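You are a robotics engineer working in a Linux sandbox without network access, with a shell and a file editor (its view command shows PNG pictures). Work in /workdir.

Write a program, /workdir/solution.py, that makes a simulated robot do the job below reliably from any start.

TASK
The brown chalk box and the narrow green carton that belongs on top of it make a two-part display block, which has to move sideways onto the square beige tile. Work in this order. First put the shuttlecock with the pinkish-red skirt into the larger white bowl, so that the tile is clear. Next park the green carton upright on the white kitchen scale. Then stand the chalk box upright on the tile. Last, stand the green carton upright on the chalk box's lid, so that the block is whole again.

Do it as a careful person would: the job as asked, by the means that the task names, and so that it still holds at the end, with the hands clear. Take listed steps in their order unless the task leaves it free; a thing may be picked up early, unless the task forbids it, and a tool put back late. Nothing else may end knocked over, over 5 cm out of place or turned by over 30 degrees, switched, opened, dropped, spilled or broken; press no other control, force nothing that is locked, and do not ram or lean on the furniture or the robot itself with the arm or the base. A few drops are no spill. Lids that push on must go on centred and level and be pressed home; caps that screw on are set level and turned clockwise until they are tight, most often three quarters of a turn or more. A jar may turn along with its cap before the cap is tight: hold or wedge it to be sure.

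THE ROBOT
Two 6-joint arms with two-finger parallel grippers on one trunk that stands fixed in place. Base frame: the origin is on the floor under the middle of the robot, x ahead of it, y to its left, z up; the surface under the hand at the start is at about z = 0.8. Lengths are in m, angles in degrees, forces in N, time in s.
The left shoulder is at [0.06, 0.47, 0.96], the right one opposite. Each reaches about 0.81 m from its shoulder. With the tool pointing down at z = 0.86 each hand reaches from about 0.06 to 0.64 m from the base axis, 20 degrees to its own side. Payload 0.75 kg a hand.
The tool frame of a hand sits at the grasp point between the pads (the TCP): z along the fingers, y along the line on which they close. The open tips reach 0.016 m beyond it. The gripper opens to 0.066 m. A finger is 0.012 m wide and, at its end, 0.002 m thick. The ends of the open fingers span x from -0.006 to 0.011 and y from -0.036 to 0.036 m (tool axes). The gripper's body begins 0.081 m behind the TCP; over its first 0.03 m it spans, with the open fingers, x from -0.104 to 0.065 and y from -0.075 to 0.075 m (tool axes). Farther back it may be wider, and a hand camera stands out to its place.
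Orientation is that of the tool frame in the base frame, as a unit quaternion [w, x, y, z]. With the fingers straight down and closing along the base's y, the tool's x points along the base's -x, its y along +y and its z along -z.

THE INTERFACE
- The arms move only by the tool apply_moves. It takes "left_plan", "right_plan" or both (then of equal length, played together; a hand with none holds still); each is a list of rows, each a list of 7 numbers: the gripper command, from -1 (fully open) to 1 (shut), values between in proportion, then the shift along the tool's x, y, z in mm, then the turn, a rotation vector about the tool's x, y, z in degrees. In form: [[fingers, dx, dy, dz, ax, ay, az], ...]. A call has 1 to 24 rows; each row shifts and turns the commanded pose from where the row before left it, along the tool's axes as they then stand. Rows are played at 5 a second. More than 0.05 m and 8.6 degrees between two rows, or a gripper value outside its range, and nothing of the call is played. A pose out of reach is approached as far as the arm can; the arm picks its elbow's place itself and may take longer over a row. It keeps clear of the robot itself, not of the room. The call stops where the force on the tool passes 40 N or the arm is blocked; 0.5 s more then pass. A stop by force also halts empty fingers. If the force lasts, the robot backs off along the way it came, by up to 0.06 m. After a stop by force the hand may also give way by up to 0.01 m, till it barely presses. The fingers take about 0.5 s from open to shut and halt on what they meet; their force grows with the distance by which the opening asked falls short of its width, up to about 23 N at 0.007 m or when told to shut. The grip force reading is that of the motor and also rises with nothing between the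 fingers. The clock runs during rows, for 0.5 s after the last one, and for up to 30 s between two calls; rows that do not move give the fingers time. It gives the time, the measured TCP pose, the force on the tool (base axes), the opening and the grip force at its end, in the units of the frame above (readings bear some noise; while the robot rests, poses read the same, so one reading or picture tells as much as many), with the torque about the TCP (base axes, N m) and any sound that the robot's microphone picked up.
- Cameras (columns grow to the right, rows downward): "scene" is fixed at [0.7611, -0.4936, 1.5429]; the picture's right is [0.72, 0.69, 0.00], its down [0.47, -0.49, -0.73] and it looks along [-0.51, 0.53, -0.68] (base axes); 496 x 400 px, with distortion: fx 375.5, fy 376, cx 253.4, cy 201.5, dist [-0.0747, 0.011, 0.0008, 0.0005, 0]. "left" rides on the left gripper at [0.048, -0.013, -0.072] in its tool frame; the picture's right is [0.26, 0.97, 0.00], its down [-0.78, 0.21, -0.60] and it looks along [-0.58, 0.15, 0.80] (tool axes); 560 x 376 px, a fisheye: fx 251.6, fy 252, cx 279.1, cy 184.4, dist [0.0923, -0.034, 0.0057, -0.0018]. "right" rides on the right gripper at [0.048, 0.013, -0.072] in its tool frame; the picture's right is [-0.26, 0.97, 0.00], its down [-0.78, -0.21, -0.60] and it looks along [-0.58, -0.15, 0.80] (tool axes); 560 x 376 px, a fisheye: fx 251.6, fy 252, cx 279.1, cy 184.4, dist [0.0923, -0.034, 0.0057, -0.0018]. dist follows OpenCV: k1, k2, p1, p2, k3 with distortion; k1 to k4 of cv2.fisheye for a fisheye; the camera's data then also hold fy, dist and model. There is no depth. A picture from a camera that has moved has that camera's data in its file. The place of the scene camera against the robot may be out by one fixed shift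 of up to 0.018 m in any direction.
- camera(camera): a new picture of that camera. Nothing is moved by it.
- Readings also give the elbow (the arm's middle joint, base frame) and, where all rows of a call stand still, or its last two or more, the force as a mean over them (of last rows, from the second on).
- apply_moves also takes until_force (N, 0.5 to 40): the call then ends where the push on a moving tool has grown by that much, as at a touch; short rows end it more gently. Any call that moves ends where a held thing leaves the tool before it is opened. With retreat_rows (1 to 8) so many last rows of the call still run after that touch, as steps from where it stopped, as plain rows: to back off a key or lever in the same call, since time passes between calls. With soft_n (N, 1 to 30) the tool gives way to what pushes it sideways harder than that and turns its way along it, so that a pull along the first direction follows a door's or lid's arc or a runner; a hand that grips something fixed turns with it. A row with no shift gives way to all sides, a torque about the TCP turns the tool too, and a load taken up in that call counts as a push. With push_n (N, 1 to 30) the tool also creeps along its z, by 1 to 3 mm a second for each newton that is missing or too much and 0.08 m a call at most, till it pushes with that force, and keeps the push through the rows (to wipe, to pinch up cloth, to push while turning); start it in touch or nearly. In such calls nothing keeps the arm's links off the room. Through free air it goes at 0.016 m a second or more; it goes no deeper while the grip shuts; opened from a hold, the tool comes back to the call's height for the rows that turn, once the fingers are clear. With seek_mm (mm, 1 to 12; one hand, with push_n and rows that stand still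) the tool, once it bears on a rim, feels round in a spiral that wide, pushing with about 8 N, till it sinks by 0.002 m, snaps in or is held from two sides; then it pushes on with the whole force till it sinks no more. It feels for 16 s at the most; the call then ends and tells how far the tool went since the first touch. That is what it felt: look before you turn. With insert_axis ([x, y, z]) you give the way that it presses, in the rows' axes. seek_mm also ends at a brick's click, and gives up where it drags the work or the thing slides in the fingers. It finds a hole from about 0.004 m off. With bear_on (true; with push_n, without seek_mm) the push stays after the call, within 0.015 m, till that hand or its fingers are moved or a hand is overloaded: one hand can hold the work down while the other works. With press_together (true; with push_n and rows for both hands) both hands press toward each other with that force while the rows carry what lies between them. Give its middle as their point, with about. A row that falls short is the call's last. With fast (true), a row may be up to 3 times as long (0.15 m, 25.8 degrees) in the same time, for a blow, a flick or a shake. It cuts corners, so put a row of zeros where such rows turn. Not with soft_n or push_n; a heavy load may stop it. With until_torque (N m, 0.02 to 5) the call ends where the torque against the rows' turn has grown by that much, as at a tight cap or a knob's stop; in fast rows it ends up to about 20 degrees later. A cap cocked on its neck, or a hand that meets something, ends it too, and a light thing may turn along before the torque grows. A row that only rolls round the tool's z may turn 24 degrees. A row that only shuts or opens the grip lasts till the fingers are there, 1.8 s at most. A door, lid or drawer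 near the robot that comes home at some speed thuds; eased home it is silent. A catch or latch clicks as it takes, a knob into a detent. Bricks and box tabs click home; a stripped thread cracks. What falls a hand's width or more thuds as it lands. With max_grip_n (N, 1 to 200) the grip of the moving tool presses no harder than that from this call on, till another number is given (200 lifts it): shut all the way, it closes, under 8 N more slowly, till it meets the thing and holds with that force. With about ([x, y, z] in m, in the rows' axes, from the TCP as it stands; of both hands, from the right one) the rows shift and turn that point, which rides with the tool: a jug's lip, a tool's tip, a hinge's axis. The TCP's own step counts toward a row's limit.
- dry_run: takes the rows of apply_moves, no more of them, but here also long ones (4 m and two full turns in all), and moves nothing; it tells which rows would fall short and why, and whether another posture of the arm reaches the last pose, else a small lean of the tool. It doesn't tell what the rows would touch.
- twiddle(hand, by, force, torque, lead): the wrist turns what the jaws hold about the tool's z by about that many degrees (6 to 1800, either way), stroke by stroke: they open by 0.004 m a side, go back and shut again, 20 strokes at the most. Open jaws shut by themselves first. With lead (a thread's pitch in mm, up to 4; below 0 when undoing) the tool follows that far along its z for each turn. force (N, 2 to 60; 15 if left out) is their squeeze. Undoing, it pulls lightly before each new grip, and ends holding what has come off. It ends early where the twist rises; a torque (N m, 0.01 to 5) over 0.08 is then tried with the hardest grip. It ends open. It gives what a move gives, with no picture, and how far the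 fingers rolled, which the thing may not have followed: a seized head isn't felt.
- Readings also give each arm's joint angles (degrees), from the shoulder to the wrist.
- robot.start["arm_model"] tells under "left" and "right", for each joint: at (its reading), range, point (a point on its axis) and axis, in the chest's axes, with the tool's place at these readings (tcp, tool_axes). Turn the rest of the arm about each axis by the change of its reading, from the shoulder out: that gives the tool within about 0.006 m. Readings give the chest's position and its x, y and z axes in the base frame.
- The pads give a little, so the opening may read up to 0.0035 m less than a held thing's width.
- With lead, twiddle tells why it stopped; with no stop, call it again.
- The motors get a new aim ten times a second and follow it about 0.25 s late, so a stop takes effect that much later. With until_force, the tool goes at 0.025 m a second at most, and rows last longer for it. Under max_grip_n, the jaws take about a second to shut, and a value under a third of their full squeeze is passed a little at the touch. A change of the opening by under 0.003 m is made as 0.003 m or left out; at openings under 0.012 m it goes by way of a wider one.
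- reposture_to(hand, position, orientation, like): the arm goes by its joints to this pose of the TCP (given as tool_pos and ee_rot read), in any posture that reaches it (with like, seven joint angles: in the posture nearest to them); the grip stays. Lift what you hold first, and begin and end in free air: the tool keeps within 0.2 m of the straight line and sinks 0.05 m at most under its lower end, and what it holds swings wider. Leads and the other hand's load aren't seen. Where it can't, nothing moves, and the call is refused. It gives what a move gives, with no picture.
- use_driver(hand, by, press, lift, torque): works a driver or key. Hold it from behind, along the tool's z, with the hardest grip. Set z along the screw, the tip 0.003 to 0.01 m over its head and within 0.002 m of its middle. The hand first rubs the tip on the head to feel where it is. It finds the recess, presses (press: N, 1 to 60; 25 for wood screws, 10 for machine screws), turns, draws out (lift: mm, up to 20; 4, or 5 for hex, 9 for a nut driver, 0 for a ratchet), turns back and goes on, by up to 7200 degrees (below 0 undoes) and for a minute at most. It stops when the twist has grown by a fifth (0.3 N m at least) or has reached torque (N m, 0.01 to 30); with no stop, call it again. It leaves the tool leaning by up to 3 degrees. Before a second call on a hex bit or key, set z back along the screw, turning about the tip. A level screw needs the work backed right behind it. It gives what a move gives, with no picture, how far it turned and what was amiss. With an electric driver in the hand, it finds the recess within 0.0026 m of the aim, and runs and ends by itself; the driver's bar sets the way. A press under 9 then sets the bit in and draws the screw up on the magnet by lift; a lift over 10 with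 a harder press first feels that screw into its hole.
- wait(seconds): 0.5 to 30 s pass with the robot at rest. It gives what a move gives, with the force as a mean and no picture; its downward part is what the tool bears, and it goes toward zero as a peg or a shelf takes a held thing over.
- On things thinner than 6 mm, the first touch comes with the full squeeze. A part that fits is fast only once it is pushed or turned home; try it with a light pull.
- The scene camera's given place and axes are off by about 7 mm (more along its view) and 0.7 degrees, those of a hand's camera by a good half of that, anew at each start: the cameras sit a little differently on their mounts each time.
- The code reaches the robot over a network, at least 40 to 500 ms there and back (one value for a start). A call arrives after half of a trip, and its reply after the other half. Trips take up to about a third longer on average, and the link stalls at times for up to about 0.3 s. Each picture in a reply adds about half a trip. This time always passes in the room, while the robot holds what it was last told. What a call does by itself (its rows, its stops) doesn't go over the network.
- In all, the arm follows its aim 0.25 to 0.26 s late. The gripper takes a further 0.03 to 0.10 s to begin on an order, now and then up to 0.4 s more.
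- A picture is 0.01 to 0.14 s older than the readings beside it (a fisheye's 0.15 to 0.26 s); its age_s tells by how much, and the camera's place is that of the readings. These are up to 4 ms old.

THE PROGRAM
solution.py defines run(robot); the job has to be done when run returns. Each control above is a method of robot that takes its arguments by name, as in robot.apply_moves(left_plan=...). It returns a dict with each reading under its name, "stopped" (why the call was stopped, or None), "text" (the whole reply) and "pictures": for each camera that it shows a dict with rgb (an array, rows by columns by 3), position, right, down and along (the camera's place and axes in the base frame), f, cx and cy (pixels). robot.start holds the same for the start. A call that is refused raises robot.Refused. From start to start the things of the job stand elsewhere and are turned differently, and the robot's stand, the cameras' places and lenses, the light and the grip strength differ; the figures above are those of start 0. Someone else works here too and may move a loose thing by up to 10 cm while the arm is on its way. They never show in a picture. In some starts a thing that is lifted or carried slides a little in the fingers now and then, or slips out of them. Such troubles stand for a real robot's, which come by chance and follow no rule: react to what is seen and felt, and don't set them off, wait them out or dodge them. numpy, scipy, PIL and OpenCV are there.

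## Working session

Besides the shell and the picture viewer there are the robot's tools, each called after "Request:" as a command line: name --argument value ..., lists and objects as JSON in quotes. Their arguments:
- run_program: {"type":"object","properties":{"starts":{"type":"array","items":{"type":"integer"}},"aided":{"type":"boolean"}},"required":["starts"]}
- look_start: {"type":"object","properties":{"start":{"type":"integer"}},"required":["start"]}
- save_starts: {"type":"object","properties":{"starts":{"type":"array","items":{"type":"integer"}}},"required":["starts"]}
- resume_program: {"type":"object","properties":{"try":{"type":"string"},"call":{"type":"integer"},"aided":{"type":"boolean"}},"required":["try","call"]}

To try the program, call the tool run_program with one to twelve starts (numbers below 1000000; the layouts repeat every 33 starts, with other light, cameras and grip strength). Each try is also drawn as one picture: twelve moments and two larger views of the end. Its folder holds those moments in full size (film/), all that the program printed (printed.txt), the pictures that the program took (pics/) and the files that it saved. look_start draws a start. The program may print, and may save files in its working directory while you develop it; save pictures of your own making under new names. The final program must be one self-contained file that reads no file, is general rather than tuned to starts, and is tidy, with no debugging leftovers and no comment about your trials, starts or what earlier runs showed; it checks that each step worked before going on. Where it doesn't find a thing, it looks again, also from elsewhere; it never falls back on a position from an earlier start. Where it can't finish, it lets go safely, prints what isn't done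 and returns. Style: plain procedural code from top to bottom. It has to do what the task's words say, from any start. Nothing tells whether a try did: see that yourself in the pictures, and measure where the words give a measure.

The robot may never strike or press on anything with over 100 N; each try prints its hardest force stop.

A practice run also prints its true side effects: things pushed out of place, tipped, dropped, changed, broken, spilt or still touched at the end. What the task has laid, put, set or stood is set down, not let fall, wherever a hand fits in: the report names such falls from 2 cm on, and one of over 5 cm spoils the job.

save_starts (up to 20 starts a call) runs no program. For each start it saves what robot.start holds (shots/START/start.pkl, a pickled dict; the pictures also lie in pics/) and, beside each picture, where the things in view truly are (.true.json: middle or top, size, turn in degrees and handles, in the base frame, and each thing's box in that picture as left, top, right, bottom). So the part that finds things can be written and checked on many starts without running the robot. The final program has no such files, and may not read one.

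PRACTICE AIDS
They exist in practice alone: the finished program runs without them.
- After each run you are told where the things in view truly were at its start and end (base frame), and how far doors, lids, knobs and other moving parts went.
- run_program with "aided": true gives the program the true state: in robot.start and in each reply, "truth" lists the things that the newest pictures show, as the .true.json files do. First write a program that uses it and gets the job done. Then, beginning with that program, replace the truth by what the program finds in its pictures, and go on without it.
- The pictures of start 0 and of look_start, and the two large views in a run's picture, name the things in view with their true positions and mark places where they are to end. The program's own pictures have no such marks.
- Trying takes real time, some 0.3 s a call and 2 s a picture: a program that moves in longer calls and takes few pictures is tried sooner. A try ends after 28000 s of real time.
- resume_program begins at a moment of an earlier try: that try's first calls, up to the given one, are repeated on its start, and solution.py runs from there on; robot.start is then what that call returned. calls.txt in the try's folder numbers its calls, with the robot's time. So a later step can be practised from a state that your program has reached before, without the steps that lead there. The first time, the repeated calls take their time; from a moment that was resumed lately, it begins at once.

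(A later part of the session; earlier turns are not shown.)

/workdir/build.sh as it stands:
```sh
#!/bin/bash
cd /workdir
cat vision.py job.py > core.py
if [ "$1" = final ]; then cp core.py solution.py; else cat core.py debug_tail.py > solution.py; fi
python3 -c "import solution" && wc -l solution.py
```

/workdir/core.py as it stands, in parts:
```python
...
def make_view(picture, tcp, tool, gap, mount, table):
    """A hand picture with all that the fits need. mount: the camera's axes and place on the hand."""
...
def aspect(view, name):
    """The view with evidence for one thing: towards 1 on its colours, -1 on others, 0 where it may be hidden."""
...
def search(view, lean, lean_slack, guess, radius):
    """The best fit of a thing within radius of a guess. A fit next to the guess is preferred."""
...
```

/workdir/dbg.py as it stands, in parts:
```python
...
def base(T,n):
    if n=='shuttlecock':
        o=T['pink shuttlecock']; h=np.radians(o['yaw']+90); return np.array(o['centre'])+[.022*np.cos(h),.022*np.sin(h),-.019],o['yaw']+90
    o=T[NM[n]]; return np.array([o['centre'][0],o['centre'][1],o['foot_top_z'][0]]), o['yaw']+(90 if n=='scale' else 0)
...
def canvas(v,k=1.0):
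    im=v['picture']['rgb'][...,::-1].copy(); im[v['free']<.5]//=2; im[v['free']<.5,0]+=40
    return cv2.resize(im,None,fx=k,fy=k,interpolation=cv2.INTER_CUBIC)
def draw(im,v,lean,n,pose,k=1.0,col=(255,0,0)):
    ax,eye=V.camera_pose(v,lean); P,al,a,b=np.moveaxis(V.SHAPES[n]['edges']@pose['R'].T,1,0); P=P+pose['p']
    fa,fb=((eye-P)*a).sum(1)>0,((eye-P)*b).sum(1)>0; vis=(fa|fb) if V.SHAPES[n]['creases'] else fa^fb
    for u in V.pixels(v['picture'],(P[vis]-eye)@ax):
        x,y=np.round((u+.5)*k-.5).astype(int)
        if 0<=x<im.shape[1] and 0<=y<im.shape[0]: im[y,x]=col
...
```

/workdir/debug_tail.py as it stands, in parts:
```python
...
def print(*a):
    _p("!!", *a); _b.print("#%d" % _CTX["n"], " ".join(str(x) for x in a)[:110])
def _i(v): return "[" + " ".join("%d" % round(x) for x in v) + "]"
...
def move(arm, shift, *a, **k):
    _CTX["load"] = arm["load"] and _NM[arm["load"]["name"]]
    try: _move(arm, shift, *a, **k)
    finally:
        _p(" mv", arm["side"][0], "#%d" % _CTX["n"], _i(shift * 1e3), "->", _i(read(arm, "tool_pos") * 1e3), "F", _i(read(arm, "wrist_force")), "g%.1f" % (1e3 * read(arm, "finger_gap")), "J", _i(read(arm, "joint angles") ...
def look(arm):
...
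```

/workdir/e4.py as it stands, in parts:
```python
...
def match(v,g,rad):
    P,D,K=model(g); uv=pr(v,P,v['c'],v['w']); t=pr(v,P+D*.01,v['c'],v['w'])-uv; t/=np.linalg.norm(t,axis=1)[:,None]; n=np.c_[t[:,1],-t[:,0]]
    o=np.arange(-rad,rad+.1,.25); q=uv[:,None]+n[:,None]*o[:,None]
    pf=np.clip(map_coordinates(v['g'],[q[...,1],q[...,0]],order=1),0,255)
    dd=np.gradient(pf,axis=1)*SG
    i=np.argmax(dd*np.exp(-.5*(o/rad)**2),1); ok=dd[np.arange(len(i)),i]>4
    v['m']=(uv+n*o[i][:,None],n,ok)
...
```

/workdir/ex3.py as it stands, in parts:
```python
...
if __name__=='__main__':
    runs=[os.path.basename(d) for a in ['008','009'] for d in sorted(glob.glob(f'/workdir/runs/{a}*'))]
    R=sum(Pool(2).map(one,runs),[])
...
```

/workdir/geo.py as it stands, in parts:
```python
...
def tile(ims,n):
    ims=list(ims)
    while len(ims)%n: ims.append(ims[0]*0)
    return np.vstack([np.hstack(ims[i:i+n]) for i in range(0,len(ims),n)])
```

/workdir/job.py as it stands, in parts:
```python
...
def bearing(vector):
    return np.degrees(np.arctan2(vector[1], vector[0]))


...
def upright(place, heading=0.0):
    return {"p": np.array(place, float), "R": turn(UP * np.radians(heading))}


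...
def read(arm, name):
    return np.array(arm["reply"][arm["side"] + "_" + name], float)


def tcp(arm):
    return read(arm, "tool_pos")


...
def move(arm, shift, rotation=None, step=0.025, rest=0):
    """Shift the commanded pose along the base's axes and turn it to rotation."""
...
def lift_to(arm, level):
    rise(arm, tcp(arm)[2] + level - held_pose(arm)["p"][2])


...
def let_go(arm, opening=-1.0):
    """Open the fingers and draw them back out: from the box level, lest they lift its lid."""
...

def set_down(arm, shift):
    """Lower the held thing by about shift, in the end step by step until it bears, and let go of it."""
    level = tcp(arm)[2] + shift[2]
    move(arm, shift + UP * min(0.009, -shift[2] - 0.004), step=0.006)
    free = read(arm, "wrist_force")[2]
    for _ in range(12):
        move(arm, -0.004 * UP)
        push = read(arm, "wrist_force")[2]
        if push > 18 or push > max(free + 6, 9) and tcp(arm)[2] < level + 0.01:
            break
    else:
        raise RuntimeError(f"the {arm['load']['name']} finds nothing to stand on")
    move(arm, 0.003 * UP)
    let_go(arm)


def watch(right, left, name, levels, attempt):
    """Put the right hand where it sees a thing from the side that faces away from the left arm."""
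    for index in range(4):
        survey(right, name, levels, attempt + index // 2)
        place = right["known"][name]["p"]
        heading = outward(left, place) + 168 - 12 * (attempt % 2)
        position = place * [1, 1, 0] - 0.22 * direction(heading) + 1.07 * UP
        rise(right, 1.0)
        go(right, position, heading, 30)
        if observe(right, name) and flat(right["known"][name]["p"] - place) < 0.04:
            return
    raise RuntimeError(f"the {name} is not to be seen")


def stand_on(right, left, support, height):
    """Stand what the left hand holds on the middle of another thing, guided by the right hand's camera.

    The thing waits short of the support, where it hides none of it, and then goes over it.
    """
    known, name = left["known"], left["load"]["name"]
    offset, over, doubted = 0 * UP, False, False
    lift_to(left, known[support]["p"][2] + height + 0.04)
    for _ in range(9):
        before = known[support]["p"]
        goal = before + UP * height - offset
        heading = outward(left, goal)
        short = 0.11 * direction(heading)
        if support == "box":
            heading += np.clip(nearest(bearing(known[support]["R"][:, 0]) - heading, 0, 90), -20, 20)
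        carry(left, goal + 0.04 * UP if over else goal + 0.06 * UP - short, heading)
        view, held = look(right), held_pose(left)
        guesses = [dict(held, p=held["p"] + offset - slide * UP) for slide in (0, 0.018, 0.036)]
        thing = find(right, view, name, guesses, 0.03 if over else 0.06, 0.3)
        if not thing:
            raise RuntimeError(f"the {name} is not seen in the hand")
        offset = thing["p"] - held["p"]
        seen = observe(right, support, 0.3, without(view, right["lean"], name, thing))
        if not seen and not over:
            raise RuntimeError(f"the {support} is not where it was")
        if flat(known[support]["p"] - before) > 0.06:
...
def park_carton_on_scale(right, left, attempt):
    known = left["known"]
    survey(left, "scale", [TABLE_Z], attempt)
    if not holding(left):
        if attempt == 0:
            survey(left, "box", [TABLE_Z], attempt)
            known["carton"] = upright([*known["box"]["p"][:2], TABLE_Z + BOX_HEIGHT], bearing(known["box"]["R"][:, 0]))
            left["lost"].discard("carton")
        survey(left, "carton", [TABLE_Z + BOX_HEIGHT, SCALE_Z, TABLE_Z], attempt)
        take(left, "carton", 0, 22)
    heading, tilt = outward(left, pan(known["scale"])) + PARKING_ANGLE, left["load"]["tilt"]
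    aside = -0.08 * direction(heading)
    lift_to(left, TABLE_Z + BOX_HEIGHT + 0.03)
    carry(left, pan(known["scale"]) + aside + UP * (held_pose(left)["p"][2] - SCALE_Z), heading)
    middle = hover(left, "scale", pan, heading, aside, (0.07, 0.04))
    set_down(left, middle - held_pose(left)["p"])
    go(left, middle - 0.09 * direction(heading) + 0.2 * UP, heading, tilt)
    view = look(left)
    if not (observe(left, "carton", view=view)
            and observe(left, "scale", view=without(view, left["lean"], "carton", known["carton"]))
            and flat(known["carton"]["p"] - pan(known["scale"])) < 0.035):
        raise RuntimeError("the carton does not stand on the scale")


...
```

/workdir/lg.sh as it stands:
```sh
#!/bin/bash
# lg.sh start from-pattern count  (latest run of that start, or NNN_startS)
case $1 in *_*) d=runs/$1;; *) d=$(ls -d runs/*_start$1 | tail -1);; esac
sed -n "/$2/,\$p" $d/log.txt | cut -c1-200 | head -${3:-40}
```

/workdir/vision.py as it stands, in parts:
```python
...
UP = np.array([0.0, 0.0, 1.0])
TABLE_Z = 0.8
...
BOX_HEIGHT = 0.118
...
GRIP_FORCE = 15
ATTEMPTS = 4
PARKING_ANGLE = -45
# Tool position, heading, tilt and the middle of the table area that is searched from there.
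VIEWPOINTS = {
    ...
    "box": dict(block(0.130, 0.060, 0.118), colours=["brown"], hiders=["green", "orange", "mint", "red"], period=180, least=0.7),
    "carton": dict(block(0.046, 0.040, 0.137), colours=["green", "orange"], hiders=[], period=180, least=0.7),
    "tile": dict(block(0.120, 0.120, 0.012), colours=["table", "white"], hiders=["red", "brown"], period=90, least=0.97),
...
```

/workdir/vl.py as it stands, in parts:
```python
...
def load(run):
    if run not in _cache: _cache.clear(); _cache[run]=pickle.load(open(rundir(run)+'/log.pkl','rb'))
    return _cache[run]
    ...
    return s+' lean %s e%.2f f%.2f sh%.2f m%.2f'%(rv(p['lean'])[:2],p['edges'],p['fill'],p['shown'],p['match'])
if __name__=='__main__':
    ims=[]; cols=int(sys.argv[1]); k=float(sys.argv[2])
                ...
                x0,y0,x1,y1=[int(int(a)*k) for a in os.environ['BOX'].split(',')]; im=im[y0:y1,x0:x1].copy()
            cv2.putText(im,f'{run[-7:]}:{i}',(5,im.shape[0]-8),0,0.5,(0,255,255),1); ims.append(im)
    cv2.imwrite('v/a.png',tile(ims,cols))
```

```bash
cd /workdir && ./lg.sh 010_start12 "FIND 9 " 36 | cut -c1-165; echo; grep -n -B5 -A3 "left the tool" runs/010_start16/log.txt | cut -c1-165 | head -9
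```

```text
FIND 9 l r0.12 lean [ 3.1 -6.8] carton [496 173 913] 62/0 e1.00 f0.63 sh1.00 m1.32 err [-1 11 -5] 2 
 mv l #31 [57 -45 -30] -> [461 192 1100] F [-16 10 -10] g66.0 J [68 4 80 7] 
FIND 10 l r0.12 lean [ 3.2 -7. ] carton [498 172 914] 62/0 e0.98 f0.52 sh1.00 m1.28 err [1 10 -4] 2 
 mv l #33 [23 -13 -16] -> [486 179 1085] F [-18 11 -9] g66.0 J [62 4 80 7] 
FIND 11 l r0.12 lean [ 3.3 -6.5] carton [497 172 915] 63/0 e0.98 f0.37 sh0.95 m1.23 err [0 10 -3] 3 
 mv l #35 [11 -7 -15] -> [497 171 1070] F [-18 12 -8] g66.0 J [61 4 78 6] 
 mv l #36 [0 1 -7] -> [500 170 1064] F [6 -4 8] g66.0 J [62 4 76 6] 
 mv l #37 [-3 2 -8] -> [498 171 1046] F [14 -10 8] g66.0 J [65 4 74 6] 
 mv l #38 [-1 1 -35] -> [497 173 1009] F [16 -10 6] g66.0 J [73 4 67 6] 
   TEXT heard: thud
 mv l #39 [0 0 0] -> [497 173 1009] F [7 -5 0] g44.3 J [73 4 67 6] 
 mv l #40 [0 0 52] -> [496 174 1060] F [3 -1 0] g45.3 J [62 4 78 6] 
 mv l #41 [-101 269 -1] -> [399 444 1062] F [16 1 3] g45.4 J [101 25 85 -70]  {carton [393 443 977] -151/5}
 mv l #42 [-4 -1 -81] -> [392 442 990] F [2 1 7] g45.4 J [114 27 71 -76]  {carton [385 442 906] -153/4}
FIND 12 l r0.12 lean [ 0.9 -3.8] scale [412 296 799] -178/0 e0.94 f0.23 sh0.43 m1.03 err [12 -54 -1] 2 
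 mv l #44 [38 -145 -40] -> [431 298 957] F [-9 4 4] g45.2 J [110 24 53 -55]  {carton [420 326 889] -155/29}
FIND 13 l r0.12 lean [ 1.1 -3.6] scale [392 338 799] 7/0 e0.79 f-0.23 sh0.06 m0.15 err [-8 -12 -1] 7 REJECTED
 mv l #46 [-41 68 24] -> [389 363 966] F [15 -4 -3] g45.0 J [119 24 59 -63]  {carton [388 369 888] -153/4}
FIND 14 l r0.12 lean [ 3.9 -3.7] scale [400 343 802] 5/0 e0.99 f0.45 sh0.27 m1.05 err [0 -7 2] 5 
 mv l #48 [29 -19 -12] -> [412 344 965] F [-14 1 6] g45.4 J [116 29 57 -65]  {carton [400 357 888] -152/11}
FIND 15 l r0.12 lean [ 4.9 -4. ] scale [402 345 803] 4/0 e1.00 f0.36 sh0.18 m1.24 err [2 -5 3] 4 
 mv l #50 [8 4 -41] -> [429 337 944] F [-2 -6 26] g46.2 J [116 33 51 -69]  {carton [412 351 889] -152/20}
 mv l #51 [0 0 -4] -> [428 337 939] F [-4 -6 25] g45.1 J [117 33 50 -69] 
 mv l #52 [0 0 3] -> [428 338 938] F [-5 -6 19] g44.8 J [117 33 50 -70] 
!! JUMP gel carton [0.413, 0.353, 0.889] -153.0 -> [0.442, 0.295, 0.838] -152.0 tilt 90
   TEXT heard: thud
 mv l #53 [0 0 0] -> [426 347 924] F [1 -1 6] g65.8 J [117 32 50 -70]  {carton [442 295 838] -152/90}
 mv l #54 [-15 41 90] -> [408 389 997] F [1 0 -10] g65.8 J [111 27 68 -68] 
 mv l #55 [-33 35 24] -> [379 426 1027] F [14 0 2] g65.8 J [113 28 75 -73] 
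FIND 16 l r0.12 lean [ 1.7 -8.5] carton [446 318 838] -151/0 e0.64 f0.01 sh1.00 m0.70 err [4 23 20] 1 
FIND 17 l r0.12 lean [ 4.9 -2.3] scale [406 336 806] 3/0 e0.95 f0.35 sh0.63 m1.19 err [6 -14 6] 3 
 mv r #57 [0 0 44] -> [426 -280 1012] F [0 0 -9] g65.9 J [95 0 71 10] 
 mv r #58 [22 20 58] -> [449 -261 1084] F [-18 -3 -9] g65.9 J [71 31 95 -92] 
FIND 18 r r0.12 lean [-1.  -0.9] tile [407 -26 800] -1/0 e0.99 f0.85 sh1.00 m1.21 err [7 4 0] -1 
 mv r #60 [44 32 -14] -> [496 -231 1068] F [-24 -6 -10] g65.9 J [51 32 101 -90] 
FIND 19 r r0.12 lean [-1.6 -0.2] tile [399 -25 794] -1/0 e0.99 f0.77 sh1.00 m1.31 err [-1 5 -6] -1 

75- mv l #73 [-2 -1 -8] -> [317 112 920] F [1 -3 7] g65.9 J [102 -18 55 65] 
76- mv l #74 [0 1 -28] -> [317 112 892] F [0 -2 7] g65.9 J [104 -19 50 66] 
77-   TEXT heard: thud
78- mv l #75 [0 0 0] -> [318 113 891] F [-2 3 4] g58.1 J [104 -20 50 67] 
79- mv l #76 [0 0 52] -> [314 119 916] F [2 -1 -15] g58.1 J [101 -18 58 64]  {box [313 109 883] -7/3}
80:   TEXT stopped in row 2 (left hand): the held thing left the tool; the commanded pose is now the measured one
81- mv l #77 [0 0 28] -> [315 114 952] F [-1 3 -1] g31.9 J [97 -17 63 62]  {box [309 107 858] -8/0}
82:!! stand box on tile: stopped in row 2 (left hand): the held thing left the tool; the commanded pose is now the measured one
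83- mv l #78 [0 0 0] -> [315 114 952] F [-4 4 -3] g0.0 J [97 -17 63 62] 
```

```bash
cd /workdir && grep -c "heard: thud" runs/010*/log.txt runs/009*/log.txt | tr '\n' ' ' | sed 's/runs\///g; s/\/log.txt//g'; cat > ex6.py <<'EOF'
from vl import *
ims=[]
for spec in sys.argv[3:]:
    run,idx=spec.split(':'); L=load(run)
    for i in idx.split(','):
        im=L[int(i)]['picture']['rgb'][...,::-1].copy(); im=cv2.resize(im,None,fx=float(sys.argv[2]),fy=float(sys.argv[2])); cv2.putText(im,f'{run[-7:]}:{i}',(5,im.shape[0]-8),0,0.5,(0,255,255),1); ims.append(im)
cv2.imwrite('v/a.png',tile(ims,int(sys.argv[1])))
EOF
python3 ex6.py 3 0.75 12:12,13,15 10:12 14:12 16:12
```

```text
010_start10:2 010_start12:3 010_start13:2 010_start14:2 010_start16:3 010_start18:2 009_start10:2 009_start11:2 009_start12:2 009_start14:2 009_start15:2 009_start18:2 
```

View /workdir/v/a.png

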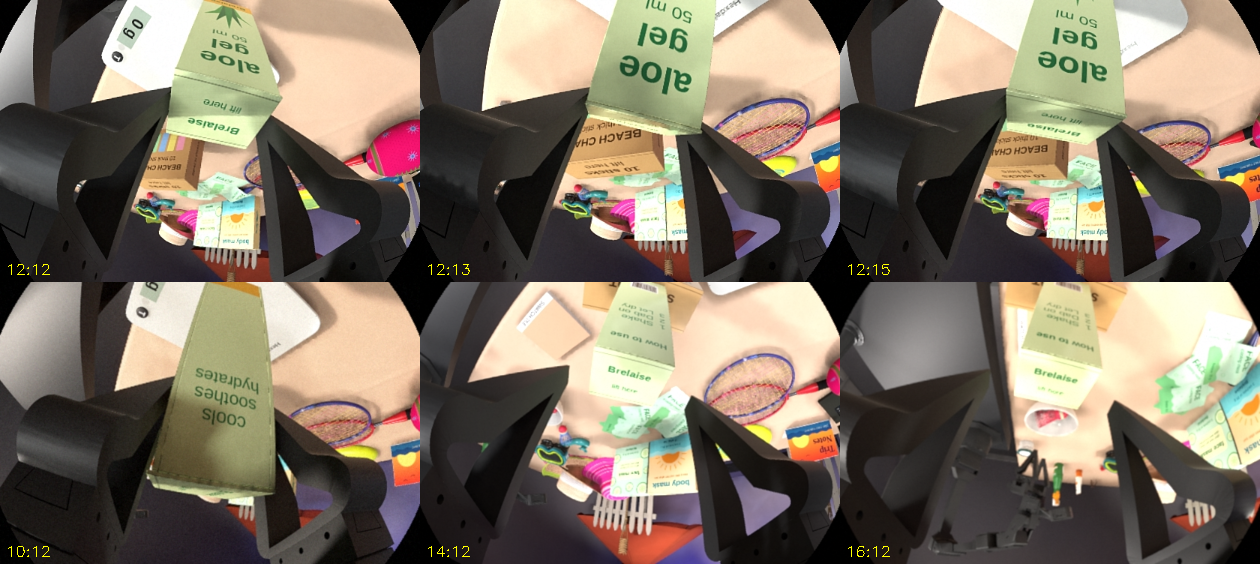

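```bash
cd /workdir && cat > ex7.py <<'EOF'
from vl import *
from multiprocessing import Pool
def one(run):
    out=[]
    for i,e in enumerate(load(run)):
        if e['name']!='scale' or e['gap']>.05: continue
        v=C.make_view(e['picture'],e['tcp'],e['tool'],e['gap'],e['mount'],e['table']); a=C.aspect(v,'carton')
        h=C.bearing((e['lean']@e['tool'])[:,1])-90+90*(e['gap']>.0412)
        ps=[C.search(a,e['lean'],0.1,dict(C.upright(e['tcp']-(.097+s)*C.UP,h),held=True),0.01) for s in (0,.018,.036,.054)]
        p=max(ps,key=lambda p:p['merit']); b,_=base(e['T'],'carton')
        d=(p['p']-e['tcp']+.097*C.UP)*1e3
        im=canvas(v,.6); draw(im,v,p['lean'],'carton',p,.6,(0,0,255)); cv2.putText(im,f'{run[-7:]}:{i}',(5,im.shape[0]-8),0,0.5,(0,255,255),1)
        out.append((f"{run}:{i} d {d.round().astype(int)} true dz {(e['T']['gel carton']['centre'][2]-.068-e['tcp'][2]+.097)*1e3:.0f} tilt {np.degrees(np.arccos(p['R'][2,2])):.0f} e{p['edges']:.2f} f{p['fill']:.2f} sh{p['shown']:.2f} m {[round(float(q['match']),2) for q in ps]}",im))
        if '010_start12' not in run: break
    return out
if __name__=='__main__':
    runs=[os.path.basename(d) for a in ['007','008','009','010'] for d in sorted(glob.glob(f'/workdir/runs/{a}*'))]
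    R=sum(Pool(2).map(one,runs),[])
    for r in R: print(r[0])
    cv2.imwrite('v/a.png',tile([r[1] for r in R][-16:],4))
EOF
python3 ex7.py
```

```text
007_start0:15 d [1 1 1] true dz 0 tilt 1 e0.91 f0.72 sh0.87 m [1.23, 0.92, 0.98, 0.98]
007_start1:13 d [ 1 -2  3] true dz -2 tilt 1 e0.93 f0.83 sh0.87 m [1.25, 0.91, 0.98, 0.95]
007_start3:16 d [ 7 -2  2] true dz -2 tilt 2 e0.85 f0.98 sh0.78 m [1.15, 0.98, 1.04, 1.02]
007_start4:13 d [ -7   5 -26] true dz 2 tilt 0 e0.75 f0.61 sh0.95 m [0.96, 1.02, 0.97, 0.97]
008_start3:12 d [  6  -5 -28] true dz -32 tilt 2 e0.88 f0.94 sh0.91 m [1.14, 1.15, 1.2, 1.03]
008_start5:12 d [  2  -3 -13] true dz -19 tilt 1 e0.82 f0.90 sh0.93 m [1.02, 1.14, 0.97, 1.03]
008_start6:12 d [ 1 -2  3] true dz 2 tilt 0 e0.87 f0.78 sh0.87 m [1.17, 0.97, 1.04, 0.99]
008_start7:12 d [ 0 -3  1] true dz 2 tilt 1 e0.90 f0.84 sh0.87 m [1.22, 0.96, 0.99, 0.96]
008_start8:12 d [ 0  0 -2] true dz -6 tilt 0 e0.93 f0.97 sh0.89 m [1.23, 0.97, 1.03, 1.04]
008_start9:12 d [ 1 -2 -1] true dz -3 tilt 0 e0.91 f0.97 sh0.86 m [1.23, 1.0, 1.01, 0.98]
009_start10:12 d [  0  -2 -53] true dz -10 tilt 1 e0.77 f0.85 sh0.91 m [1.01, 0.99, 1.04, 1.05]
009_start11:13 d [3 0 4] true dz 5 tilt 2 e0.93 f0.77 sh0.87 m [1.25, 0.94, 0.97, 1.02]
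009_start12:12 d [ 2 -2  5] true dz -4 tilt 1 e0.88 f0.66 sh0.87 m [1.2, 0.99, 0.98, 1.03]
009_start14:12 d [ 0 -1  1] true dz 3 tilt 1 e0.78 f0.68 sh0.87 m [1.1, 0.9, 1.01, 0.91]
009_start15:12 d [  6 -10 -44] true dz -40 tilt 5 e0.87 f0.85 sh0.99 m [0.86, 1.07, 1.17, 1.19]
009_start18:13 d [  1   2 -38] true dz -10 tilt 1 e0.78 f0.64 sh0.94 m [1.1, 1.06, 1.05, 1.04]
010_start10:12 d [  4  -6 -36] true dz -9 tilt 2 e0.82 f0.94 sh0.97 m [1.06, 1.0, 1.11, 1.08]
010_start12:12 d [ 10 -18 -47] true dz -55 tilt 8 e0.93 f0.81 sh0.99 m [0.88, 0.85, 1.12, 1.23]
010_start12:13 d [  0 -15 -34] true dz -39 tilt 2 e0.60 f0.50 sh0.97 m [0.68, 0.82, 0.83, 0.82]
010_start12:14 d [  2  -3 -46] true dz -49 tilt 1 e0.94 f0.80 sh0.96 m [0.98, 1.15, 1.12, 1.26]
010_start12:15 d [-7 17 -1] true dz -48 tilt 9 e0.83 f0.38 sh0.75 m [1.08, 1.01, 0.9, 0.94]
010_start13:12 d [ 0 -1 -2] true dz -2 tilt 1 e0.90 f0.96 sh0.86 m [1.22, 1.02, 0.97, 0.96]
010_start14:13 d [ -3   0 -18] true dz -6 tilt 1 e0.77 f0.69 sh0.92 m [1.04, 1.04, 0.96, 0.99]
010_start16:13 d [  5  -1 -45] true dz -7 tilt 2 e0.73 f0.83 sh0.97 m [1.06, 0.95, 1.01, 1.03]
010_start18:13 d [  2  -2 -34] true dz -35 tilt 1 e0.97 f0.85 sh0.96 m [1.08, 1.09, 1.29, 1.05]
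```

```bash
cd /workdir && for r in 008_start3 008_start5 009_start15 010_start18 010_start13 010_start10; do echo == $r; grep -A6 -m1 -E "mv l .*\[0 0 0\] .* g(3[6-9]|4[0-6])" runs/$r/log.txt | grep -v FIND | head -5 | sed 's/J \[[^]]*\]//' | cut -c1-130; done; sed -n 36,42p runs/010_start12/calls.txt | cut -c1-260
```

```text
== 008_start3
 mv l #39 [0 0 0] -> [322 165 1016] F [-2 1 2] g39.4  
 mv l #40 [0 0 52] -> [322 165 1058] F [-4 5 -9] g38.2   {carton [326 166 1010] -13/1}
 mv l #41 [26 251 -1] -> [345 416 1063] F [-11 -2 -8] g38.2   {carton [340 421 1008] -67/4}
 mv l #42 [3 0 -77] -> [352 417 991] F [-1 2 5] g38.2   {carton [346 420 930] -68/3}
 mv l #44 [26 -75 -30] -> [375 341 958] F [-10 4 -1] g38.2   {carton [372 343 897] -68/0}
== 008_start5
 mv l #39 [0 0 0] -> [376 192 1023] F [2 -1 5] g44.5   {carton [379 193 987] 43/2}
 mv l #40 [0 0 52] -> [376 192 1064] F [-4 3 -10] g44.5   {carton [379 195 1028] 43/3}
 mv l #41 [4 275 -2] -> [376 466 1070] F [-12 -5 -9] g44.2   {carton [370 466 1029] 32/4}
 mv l #42 [4 1 -86] -> [385 469 990] F [2 1 6] g44.2   {carton [379 466 944] 30/3}
 mv l #44 [38 -71 -29] -> [419 398 962] F [-4 1 4] g44.2   {carton [418 397 915] 30/2}
== 009_start15
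 mv l #39 [0 0 0] -> [374 56 1018] F [2 -4 2] g39.3  
 mv l #40 [0 0 52] -> [373 57 1063] F [-6 11 -10] g39.3   {carton [373 61 1032] 152/1}
 mv l #41 [-14 324 4] -> [362 382 1070] F [9 -2 1] g39.3   {carton [368 372 1001] 106/7}
 mv l #42 [-3 -1 -81] -> [358 380 996] F [1 1 6] g39.3   {carton [366 371 927] 106/8}
 mv l #44 [8 -85 -48] -> [367 294 957] F [-10 7 10] g39.3   {carton [367 301 888] 108/6}
== 010_start18
 mv l #41 [0 0 0] -> [356 140 1015] F [1 0 7] g44.2  
 mv l #42 [0 0 52] -> [356 139 1053] F [-2 2 -8] g44.2   {carton [359 143 993] -138/1}
 mv l #43 [0 0 13] -> [356 138 1066] F [-3 3 -8] g44.2   {carton [359 143 1005] -138/1}
 mv l #44 [-67 281 -4] -> [291 420 1070] F [8 -1 0] g44.2   {carton [289 421 1005] -164/1}
 mv l #45 [-2 -1 -88] -> [286 419 986] F [-1 2 6] g44.2   {carton [285 419 922] -164/1}
== 010_start13
 mv l #39 [0 0 0] -> [394 156 1019] F [-2 0 2] g39.2  
 mv l #40 [0 0 52] -> [395 156 1065] F [-10 7 -10] g39.2   {carton [395 159 1032] 92/1}
 mv l #41 [-46 263 1] -> [351 420 1066] F [14 0 3] g39.2   {carton [350 419 1034] 113/3}
 mv l #42 [-3 -1 -78] -> [345 418 997] F [0 2 6] g39.2   {carton [344 416 965] 113/2}
 mv l #44 [26 -75 -39] -> [367 345 953] F [-10 4 0] g39.2   {carton [367 346 920] 113/1}
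== 010_start10
 mv l #39 [0 0 0] -> [443 123 1024] F [0 0 0] g39.2  
 mv l #40 [0 0 52] -> [443 124 1074] F [-10 8 -10] g39.2   {carton [444 127 1037] -84/2}
 mv l #41 [-99 291 1] -> [346 416 1079] F [14 1 4] g38.9   {carton [342 415 1039] -70/4}
 mv l #42 [-2 -1 -94] -> [341 413 992] F [1 2 7] g38.9   {carton [336 411 954] -71/3}
 mv l #44 [35 -65 -35] -> [372 348 953] F [-12 4 -3] g38.9   {carton [368 348 914] -72/1}
36 64.4 s apply_moves
37 65.7 s apply_moves
38 67.3 s apply_moves
39 69.7 s apply_moves
40 71.8 s apply_moves
41 75.8 s apply_moves
42 77.8 s apply_moves
```

```bash
cd /workdir && cat > slides.py <<'EOF'
import re,glob,sys
for a in sys.argv[1:]:
  for d in sorted(glob.glob(f'runs/{a}*')):
    try: lines=open(d+'/log.txt').read().split('\n')
    except FileNotFoundError: continue
    out=[]; cur=None; zs={'box':858,'carton':986,'shuttl':831}; pg={'l':66,'r':66}
    for l in lines:
        m=re.match(r' mv (\w) #(\d+) \[.*?\] -> \[(\S+) (\S+) (\S+)\] F .* g([\d.]+) J',l)
        if not m: continue
        s,n,z,g=m[1],int(m[2]),int(m[5]),float(m[6])
        up={k:int(v) for k,v in re.findall(r'\{(\w+) \[\S+ \S+ (\S+)\]',l)}; zs.update(up)
        if cur is None and pg[s]>64 and 20<g<63 and '[0 0 0]' in l:
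            name='shuttl' if s=='r' else 'box' if g>52 else 'carton'; cur=[s,name,z-zs[name],[],g]
        elif cur and s==cur[0]:
            if abs(g-cur[4])>5: out.append(f"{cur[1][:3]}({' '.join(map(str,cur[3][:5]))}{' OUT' if g<cur[4] else ''})"); cur=None
            elif cur[1] in up: cur[3].append(z-zs[cur[1]]-cur[2])
        pg[s]=g
    print(d[5:],' '.join(out))
EOF
python3 slides.py 007 008 009 010
```

```text
007_start0 shu(-1 -1 -1 -1 -1) car(-1 -2 2 2 2) box(30 29 28 27 27) car(24 23 21 20 20)
007_start1 shu(-3 -2 -2 -2 -1) car(0 6 7 6 6) box(-1 -1 -2 -1 7) car(0 0 -1 -7 -7)
007_start3 shu(0 0 0 0 0) car(-1 -1 5 5 5)
007_start4 shu(-1 0 0 0 0) car(0 0 2 1 1) box(-1 -1 4 4 4) car(3 3 3 8 9)
008_start3 shu(0 0 0 0 0) car(18 25 31 31 27) box(0 0 4 4 4) car(1 0 1 -3 -3)
008_start5 shu(-1 -1 -3 -2 -3) car(0 5 10 11 10) box(-1 -1 -3 -2 -3) car(1 0 1 9 9)
008_start6 shu(-1 -2 -1 -1 -2) car(-1 2 1 1 1) box(-1 -1 -2 -1 -1) car(-1 0 3 3 4)
008_start7 shu(-1 -1 -1 0 -1) car(-1 -4 -4 -4 2) box(0 0 0 0 1)
008_start8 shu(0 0 0 1 1) car(0 1 0 0 0) box(0 0 -2 -1 -2) car(0 1 1 -2 -2)
008_start9 shu(0 0 0 0 1) car(0 0 0 -1 -1) box(1 1 0 0 -1) car(2 3 4 5 5)
009_start10 shu(0 1 0 0 0) car(0 -2 3 7 7) box(0 0 0 1 1) car(25 25 26 26 31)
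009_start11 shu(-1 -1 -1 -2 -2) car(-1 -1 -1 -1 -1) box(-1 -1 -1 -3 -3) car(0 0 -2 -4 -4)
009_start12 shu(0 0 0 2 2) car(0 10 11 8 8) box(0 0 -1 -1 -16) car(-2 -3 -7 4 5)
009_start14 shu(0 0 0 0 -1) car(0 -1 -1 -1 -1) box(0 -1 -2 -1 -2)
009_start15 shu(0 0 1 2 3) car(-1 37 37 37) box(0 1 -2 -1 -1) car(0 0 3 11 12)
009_start18 shu(0 0 -1 1 0) car(0 0 9 9 16) box(0 57 OUT) box(-1 0 0 1 -3) car(0 4 3 2 2)
010_start10 shu(0 0 0 0 -1) car(-1 2 0 1 1) box(0 0 0 0 1) car(2 2 3 7 8)
010_start12 shu(0 0 0 -1 -1) car(62 61 45 55 54) box(-1 0 -13 -14 -14)
010_start13 shu(-2 -1 -1 -1 -1) car(0 -1 -1 0 -1) box(0 0 1 1 1) car(1 0 1 3 3)
010_start14 shu(0 0 0 0 -2) car(-2 0 3 4 4) box(-1 0 -1 -2 -1) car(0 0 7 7 8)
010_start16 shu(-1 0 -1 1 1) car(-1 -2 -1 -2 -2) box(0 OUT) box(0 0 6 5 12) car(2 2 -3 -2 -2)
010_start18 shu(-1 0 0 0 0) car(31 32 36 35 34) box(0 0 -3 2 3) car(0 1 -5 -7 -6)
```

```bash
cd /workdir && python3 - <<'EOF'
def sub(s,a,b):
    assert s.count(a)==1,(s.count(a),a); return s.replace(a,b)
s=open('job.py').read()
a=s.index('def set_down('); b=s.index('def watch(')
s=s[:a]+'''def set_down(arm, shift):
    """Lower the held thing by about shift and let go of it. It may hang low in the fingers, so feel all the way."""
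    level, firm = tcp(arm)[2] + shift[2], 18
    move(arm, shift * [1, 1, 0] - 0.004 * UP)
    for _ in range(int(-shift[2] / 0.004) + 12):
        push = read(arm, "wrist_force")[2]
        near = tcp(arm)[2] < level + 0.01
        if push > (firm if near else 18):
            break
        if not near:
            firm = np.clip(push + 6, 9, 18)
        move(arm, -0.004 * UP)
    else:
        raise RuntimeError(f"the {arm['load']['name']} finds nothing to stand on")
    move(arm, (push - 5) / 2000 * UP)
    let_go(arm)


'''+s[b:]
s=sub(s,'for slide in (0, 0.018, 0.036)]','for slide in (0, 0.018, 0.036, 0.054)]')
s=sub(s,'goal + 0.06 * UP - short','goal + SLIDE * UP - short')
s=sub(s,'lift_to(left, known[support]["p"][2] + height + 0.04)','lift_to(left, known[support]["p"][2] + height + SLIDE - 0.01)')
s=sub(s,'lift_to(left, TABLE_Z + BOX_HEIGHT + 0.03)','lift_to(left, TABLE_Z + BOX_HEIGHT + SLIDE - 0.01)')
s=sub(s,'aside, (0.07, 0.04))','aside, (SLIDE + 0.02, SLIDE))')
open('job.py','w').write(s)
s=open('vision.py').read()
s=sub(s,'ATTEMPTS = 4\n','ATTEMPTS = 4\nSLIDE = 0.075\n')
s=sub(s,'hiders=[], period=180, least=0.7)','hiders=[], period=180, least=0.75)')
open('vision.py','w').write(s)
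s=open('debug_tail.py').read()
s=sub(s,'''"g%.1f" % (1e3 * read(arm, "finger_gap")), "J"''','''"g%.1f" % (1e3 * read(arm, "finger_gap")), "J"''')
s=sub(s,'''_i(read(arm, "joint angles")[3:]),''','''_i(read(arm, "joint angles")[3:]), "N%.0f" % read(arm, "grasp_force"),''')
open('debug_tail.py','w').write(s)
EOF
./build.sh
```

```text
944 solution.py
```

Request:
run_program --starts '[12,17,19,33,34,35]' --aided true

```text
start 12: the program ran to its end; ended at 249 s after 167 calls; force stops 0; side effects: none; picture: runs/011_start12/film.png
truly, at the start (base frame, m): pink shuttlecock middle [0.361, -0.062, 0.831], turned -84.0 degrees; mixing bowl middle [0.446, -0.275, 0.834], turned 19.0 degrees; gel carton middle [0.497, 0.162, 0.986], turned -120.0 degrees; kitchen scale pan top [0.418, 0.35, 0.818], turned -90.0 degrees; chalk box middle [0.497, 0.162, 0.858], turned -120.0 degrees; swatch tile middle [0.4, -0.03, 0.806], turned -90.0 degrees; chalk box lid middle [0.497, 0.162, 0.918], turned to -0.0 degrees (shut 0.0, open 170.0); gel carton lid middle [0.497, 0.162, 1.055], turned to -0.0 degrees (shut 0.0, open 170.0); kitchen scale tare button middle [0.314, 0.295, 0.819], slid to -0.0 (shut 0.0, open 0.002); kitchen scale middle [0.4, 0.35, 0.809], turned -90.0 degrees
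truly, at the end (base frame, m): pink shuttlecock middle [0.449, -0.274, 0.838], turned -105.0 degrees; mixing bowl middle [0.446, -0.275, 0.834], turned 19.0 degrees; gel carton middle [0.397, -0.026, 0.998], turned -157.0 degrees; kitchen scale pan top [0.418, 0.35, 0.818], turned -90.0 degrees; chalk box middle [0.393, -0.021, 0.87], turned -64.0 degrees; swatch tile middle [0.4, -0.03, 0.806], turned -90.0 degrees; chalk box lid middle [0.393, -0.021, 0.93], turned to -0.0 degrees (shut 0.0, open 170.0); gel carton lid middle [0.397, -0.026, 1.067], turned to -0.0 degrees (shut 0.0, open 170.0); kitchen scale tare button middle [0.314, 0.295, 0.819], slid to -0.0 (shut 0.0, open 0.002); blue shuttlecock middle [0.705, -0.368, 0.821], turned 25.0 degrees; kitchen scale middle [0.4, 0.35, 0.809], turned -90.0 degrees; face mask sachet middle [0.762, -0.065, 0.804]; face mask sachet middle [0.798, -0.14, 0.807]; face mask sachet middle [0.8, -0.14, 0.802]; lid middle [0.355, -0.57, 0.848], turned -90.0 degrees; aloe gel jar middle [0.355, -0.57, 0.825], turned -90.0 degrees
truly, parts that move: chalk box lid turns from 0 (shut) to 170 (open) degrees: -0 at the start, -0 to -0 on the way, -0 at the end; gel carton lid turns from 0 (shut) to 170 (open) degrees: -0 at the start, -0 to -0 on the way, -0 at the end; kitchen scale tare button slides from 0 (shut) to 2 (open) mm: -0 at the start, -0 to -0 on the way, -0 at the end
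#167 Done.

start 17: the program ran to its end; ended at 210 s after 156 calls; force stops 0; side effects: none; picture: runs/011_start17/film.png
truly, at the start (base frame, m): pink shuttlecock middle [0.261, -0.062, 0.831], turned -84.0 degrees; mixing bowl middle [0.29, -0.239, 0.834], turned 20.0 degrees; gel carton middle [0.323, 0.094, 0.986], turned -180.0 degrees; kitchen scale pan top [0.318, 0.35, 0.818], turned -90.0 degrees; chalk box middle [0.323, 0.094, 0.858], turned -180.0 degrees; swatch tile middle [0.3, -0.03, 0.806], turned -90.0 degrees; chalk box lid middle [0.323, 0.094, 0.918], turned to -0.0 degrees (shut 0.0, open 170.0); gel carton lid middle [0.323, 0.094, 1.055], turned to -0.0 degrees (shut 0.0, open 170.0); kitchen scale tare button middle [0.214, 0.295, 0.819], slid to -0.0 (shut 0.0, open 0.002); kitchen scale middle [0.3, 0.35, 0.809], turned -90.0 degrees
truly, at the end (base frame, m): pink shuttlecock middle [0.292, -0.238, 0.838], turned -140.0 degrees; mixing bowl middle [0.29, -0.239, 0.834], turned 20.0 degrees; gel carton middle [0.299, -0.037, 0.998], turned -152.0 degrees; kitchen scale pan top [0.318, 0.35, 0.818], turned -90.0 degrees; chalk box middle [0.3, -0.036, 0.87], turned 117.0 degrees; swatch tile middle [0.3, -0.03, 0.806], turned -90.0 degrees; chalk box lid middle [0.3, -0.036, 0.93], turned to -0.0 degrees (shut 0.0, open 170.0); gel carton lid middle [0.299, -0.037, 1.067], turned to -0.0 degrees (shut 0.0, open 170.0); kitchen scale tare button middle [0.214, 0.295, 0.819], slid to -0.0 (shut 0.0, open 0.002); blue shuttlecock middle [0.604, -0.368, 0.821], turned 25.0 degrees; kitchen scale middle [0.3, 0.35, 0.809], turned -90.0 degrees; face mask sachet middle [0.698, -0.14, 0.807]; face mask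 sachet middle [0.662, -0.065, 0.804]; face mask sachet middle [0.7, -0.14, 0.802]
truly, parts that move: chalk box lid turns from 0 (shut) to 170 (open) degrees: -0 at the start, -0 to -0 on the way, -0 at the end; gel carton lid turns from 0 (shut) to 170 (open) degrees: -0 at the start, -0 to -0 on the way, -0 at the end; kitchen scale tare button slides from 0 (shut) to 2 (open) mm: -0 at the start, -0 to -0 on the way, -0 at the end; after sun lotion pump bottle pump slides from 0 (shut) to 13 (open) mm: -0 at the start, -0 to -0 on the way, -0 at the end
#156 Done.

start 19: the program ran to its end; ended at 197 s after 154 calls; force stops 0; side effects: none; picture: runs/011_start19/film.png
truly, at the start (base frame, m): pink shuttlecock middle [0.261, -0.062, 0.831], turned -84.0 degrees; mixing bowl middle [0.332, -0.216, 0.834], turned -75.0 degrees; gel carton middle [0.386, 0.136, 0.986], turned -35.0 degrees; kitchen scale pan top [0.318, 0.35, 0.818], turned -90.0 degrees; chalk box middle [0.386, 0.136, 0.858], turned -35.0 degrees; swatch tile middle [0.3, -0.03, 0.806], turned -90.0 degrees; chalk box lid middle [0.386, 0.136, 0.918], turned to -0.0 degrees (shut 0.0, open 170.0); gel carton lid middle [0.386, 0.136, 1.055], turned to -0.0 degrees (shut 0.0, open 170.0); kitchen scale tare button middle [0.214, 0.295, 0.819], slid to -0.0 (shut 0.0, open 0.002); kitchen scale middle [0.3, 0.35, 0.809], turned -90.0 degrees
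truly, at the end (base frame, m): pink shuttlecock middle [0.337, -0.214, 0.838], turned -123.0 degrees; mixing bowl middle [0.332, -0.216, 0.834], turned -75.0 degrees; gel carton middle [0.299, -0.044, 0.998], turned -64.0 degrees; kitchen scale pan top [0.318, 0.35, 0.818], turned -90.0 degrees; chalk box middle [0.301, -0.042, 0.87], turned -65.0 degrees; swatch tile middle [0.3, -0.03, 0.806], turned -90.0 degrees; chalk box lid middle [0.3, -0.043, 0.93], turned to -0.0 degrees (shut 0.0, open 170.0); gel carton lid middle [0.298, -0.044, 1.067], turned to -0.0 degrees (shut 0.0, open 170.0); kitchen scale tare button middle [0.214, 0.295, 0.819], slid to -0.0 (shut 0.0, open 0.002); blue shuttlecock middle [0.605, -0.368, 0.821], turned 25.0 degrees; lid middle [0.255, -0.57, 0.848], turned -90.0 degrees; kitchen scale middle [0.3, 0.35, 0.809], turned -90.0 degrees; aloe gel jar middle [0.255, -0.57, 0.825], turned -90.0 degrees
truly, parts that move: chalk box lid turns from 0 (shut) to 170 (open) degrees: -0 at the start, -0 to -0 on the way, -0 at the end; gel carton lid turns from 0 (shut) to 170 (open) degrees: -0 at the start, -0 to -0 on the way, -0 at the end; kitchen scale tare button slides from 0 (shut) to 2 (open) mm: -0 at the start, -0 to -0 on the way, -0 at the end; after sun lotion pump bottle pump slides from 0 (shut) to 13 (open) mm: -0 at the start, -0 to -0 on the way, -0 at the end
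#154 Done.

start 33: the program ran to its end; ended at 214 s after 159 calls; force stops 0; side effects: none; picture: runs/011_start33/film.png
truly, at the start (base frame, m): pink shuttlecock middle [0.311, -0.112, 0.831], turned -84.0 degrees; mixing bowl middle [0.335, -0.283, 0.834], turned 71.0 degrees; gel carton middle [0.33, 0.121, 0.986], turned -145.0 degrees; kitchen scale pan top [0.368, 0.3, 0.818], turned -90.0 degrees; chalk box middle [0.33, 0.121, 0.858], turned -145.0 degrees; swatch tile middle [0.35, -0.08, 0.806], turned -90.0 degrees; chalk box lid middle [0.33, 0.121, 0.918], turned to -0.0 degrees (shut 0.0, open 170.0); gel carton lid middle [0.33, 0.121, 1.055], turned to -0.0 degrees (shut 0.0, open 170.0); kitchen scale tare button middle [0.264, 0.245, 0.819], slid to -0.0 (shut 0.0, open 0.002); kitchen scale middle [0.35, 0.3, 0.809], turned -90.0 degrees
truly, at the end (base frame, m): pink shuttlecock middle [0.335, -0.282, 0.838], turned -134.0 degrees; mixing bowl middle [0.335, -0.283, 0.834], turned 71.0 degrees; gel carton middle [0.349, -0.083, 0.998], turned -157.0 degrees; kitchen scale pan top [0.368, 0.3, 0.818], turned -90.0 degrees; chalk box middle [0.347, -0.081, 0.87], turned 116.0 degrees; swatch tile middle [0.35, -0.077, 0.806], turned -90.0 degrees; chalk box lid middle [0.347, -0.081, 0.93], turned to -0.0 degrees (shut 0.0, open 170.0); gel carton lid middle [0.349, -0.083, 1.067], turned to -0.0 degrees (shut 0.0, open 170.0); kitchen scale tare button middle [0.264, 0.245, 0.819], slid to -0.0 (shut 0.0, open 0.002); kitchen scale middle [0.35, 0.3, 0.809], turned -90.0 degrees; blue shuttlecock middle [0.655, -0.418, 0.821], turned 25.0 degrees; lid middle [0.305, -0.62, 0.848], turned -90.0 degrees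; aloe gel jar middle [0.305, -0.62, 0.825], turned -90.0 degrees; face mask sachet middle [0.712, -0.115, 0.804]; face mask sachet middle [0.748, -0.19, 0.807]
truly, parts that move: chalk box lid turns from 0 (shut) to 170 (open) degrees: -0 at the start, -0 to -0 on the way, -0 at the end; gel carton lid turns from 0 (shut) to 170 (open) degrees: -0 at the start, -0 to -0 on the way, -0 at the end; kitchen scale tare button slides from 0 (shut) to 2 (open) mm: -0 at the start, -0 to -0 on the way, -0 at the end
#159 Done.

start 34: the program ran to its end; ended at 239 s after 180 calls; force stops 0; side effects: none; picture: runs/011_start34/film.png
truly, at the start (base frame, m): pink shuttlecock middle [0.311, -0.112, 0.831], turned -84.0 degrees; mixing bowl middle [0.326, -0.369, 0.834], turned -43.0 degrees; gel carton middle [0.424, 0.099, 0.986], turned -10.0 degrees; kitchen scale pan top [0.368, 0.3, 0.818], turned -90.0 degrees; chalk box middle [0.424, 0.099, 0.858], turned -10.0 degrees; swatch tile middle [0.35, -0.08, 0.806], turned -90.0 degrees; chalk box lid middle [0.424, 0.098, 0.918], turned to -0.0 degrees (shut 0.0, open 170.0); gel carton lid middle [0.424, 0.098, 1.055], turned to -0.0 degrees (shut 0.0, open 170.0); kitchen scale tare button middle [0.264, 0.245, 0.819], slid to -0.0 (shut 0.0, open 0.002); kitchen scale middle [0.35, 0.3, 0.809], turned -90.0 degrees
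truly, at the end (base frame, m): pink shuttlecock middle [0.331, -0.367, 0.838], turned -96.0 degrees; mixing bowl middle [0.326, -0.369, 0.834], turned -43.0 degrees; gel carton middle [0.358, -0.114, 0.998], turned -68.0 degrees; kitchen scale pan top [0.368, 0.3, 0.818], turned -90.0 degrees; chalk box middle [0.349, -0.079, 0.87], turned -63.0 degrees; swatch tile middle [0.35, -0.08, 0.806], turned -90.0 degrees; chalk box lid middle [0.348, -0.079, 0.93], turned to -0.0 degrees (shut 0.0, open 170.0); gel carton lid middle [0.358, -0.114, 1.067], turned to -0.0 degrees (shut 0.0, open 170.0); kitchen scale tare button middle [0.264, 0.245, 0.819], slid to -0.0 (shut 0.0, open 0.002); blue shuttlecock middle [0.654, -0.418, 0.821], turned 25.0 degrees; kitchen scale middle [0.35, 0.3, 0.809], turned -90.0 degrees; face mask sachet middle [0.748, -0.19, 0.807]; face mask sachet middle [0.712, -0.115, 0.804]; face mask sachet middle [0.75, -0.19, 0.802]; lid middle [0.305, -0.62, 0.848], turned -90.0 degrees; aloe gel jar middle [0.305, -0.62, 0.825], turned -90.0 degrees
truly, parts that move: chalk box lid turns from 0 (shut) to 170 (open) degrees: -0 at the start, -0 to -0 on the way, -0 at the end; gel carton lid turns from 0 (shut) to 170 (open) degrees: -0 at the start, -0 to -0 on the way, -0 at the end; kitchen scale tare button slides from 0 (shut) to 2 (open) mm: -0 at the start, -0 to -0 on the way, -0 at the end
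#180 Done.

start 35: the program ran to its end; ended at 211 s after 159 calls; force stops 0; side effects: none; picture: runs/011_start35/film.png
truly, at the start (base frame, m): pink shuttlecock middle [0.311, -0.012, 0.831], turned -84.0 degrees; mixing bowl middle [0.379, -0.172, 0.834], turned 154.0 degrees; gel carton middle [0.473, 0.232, 0.986], turned -20.0 degrees; kitchen scale pan top [0.368, 0.4, 0.818], turned -90.0 degrees; chalk box middle [0.473, 0.232, 0.858], turned -20.0 degrees; swatch tile middle [0.35, 0.02, 0.806], turned -90.0 degrees; chalk box lid middle [0.473, 0.231, 0.918], turned to -0.0 degrees (shut 0.0, open 170.0); gel carton lid middle [0.473, 0.231, 1.055], turned to -0.0 degrees (shut 0.0, open 170.0); kitchen scale tare button middle [0.264, 0.345, 0.819], slid to -0.0 (shut 0.0, open 0.002); kitchen scale middle [0.35, 0.4, 0.809], turned -90.0 degrees
truly, at the end (base frame, m): pink shuttlecock middle [0.384, -0.173, 0.838], turned -106.0 degrees; mixing bowl middle [0.379, -0.172, 0.834], turned 154.0 degrees; gel carton middle [0.342, 0.011, 0.998], turned -58.0 degrees; kitchen scale pan top [0.368, 0.4, 0.818], turned -90.0 degrees; chalk box middle [0.342, 0.016, 0.87], turned -57.0 degrees; swatch tile middle [0.35, 0.02, 0.806], turned -90.0 degrees; chalk box lid middle [0.342, 0.015, 0.93], turned to -0.0 degrees (shut 0.0, open 170.0); gel carton lid middle [0.342, 0.011, 1.067], turned to -0.0 degrees (shut 0.0, open 170.0); blue shuttlecock middle [0.654, -0.318, 0.821], turned 25.0 degrees; kitchen scale tare button middle [0.264, 0.345, 0.819], slid to -0.0 (shut 0.0, open 0.002); kitchen scale middle [0.35, 0.4, 0.809], turned -90.0 degrees; face mask sachet middle [0.712, -0.015, 0.804]; face mask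 sachet middle [0.748, -0.09, 0.807]; face mask sachet middle [0.75, -0.09, 0.802]
truly, parts that move: chalk box lid turns from 0 (shut) to 170 (open) degrees: -0 at the start, -0 to -0 on the way, -0 at the end; gel carton lid turns from 0 (shut) to 170 (open) degrees: -0 at the start, -0 to -0 on the way, -0 at the end; kitchen scale tare button slides from 0 (shut) to 2 (open) mm: -0 at the start, -0 to -0 on the way, -0 at the end
#159 Done.
```

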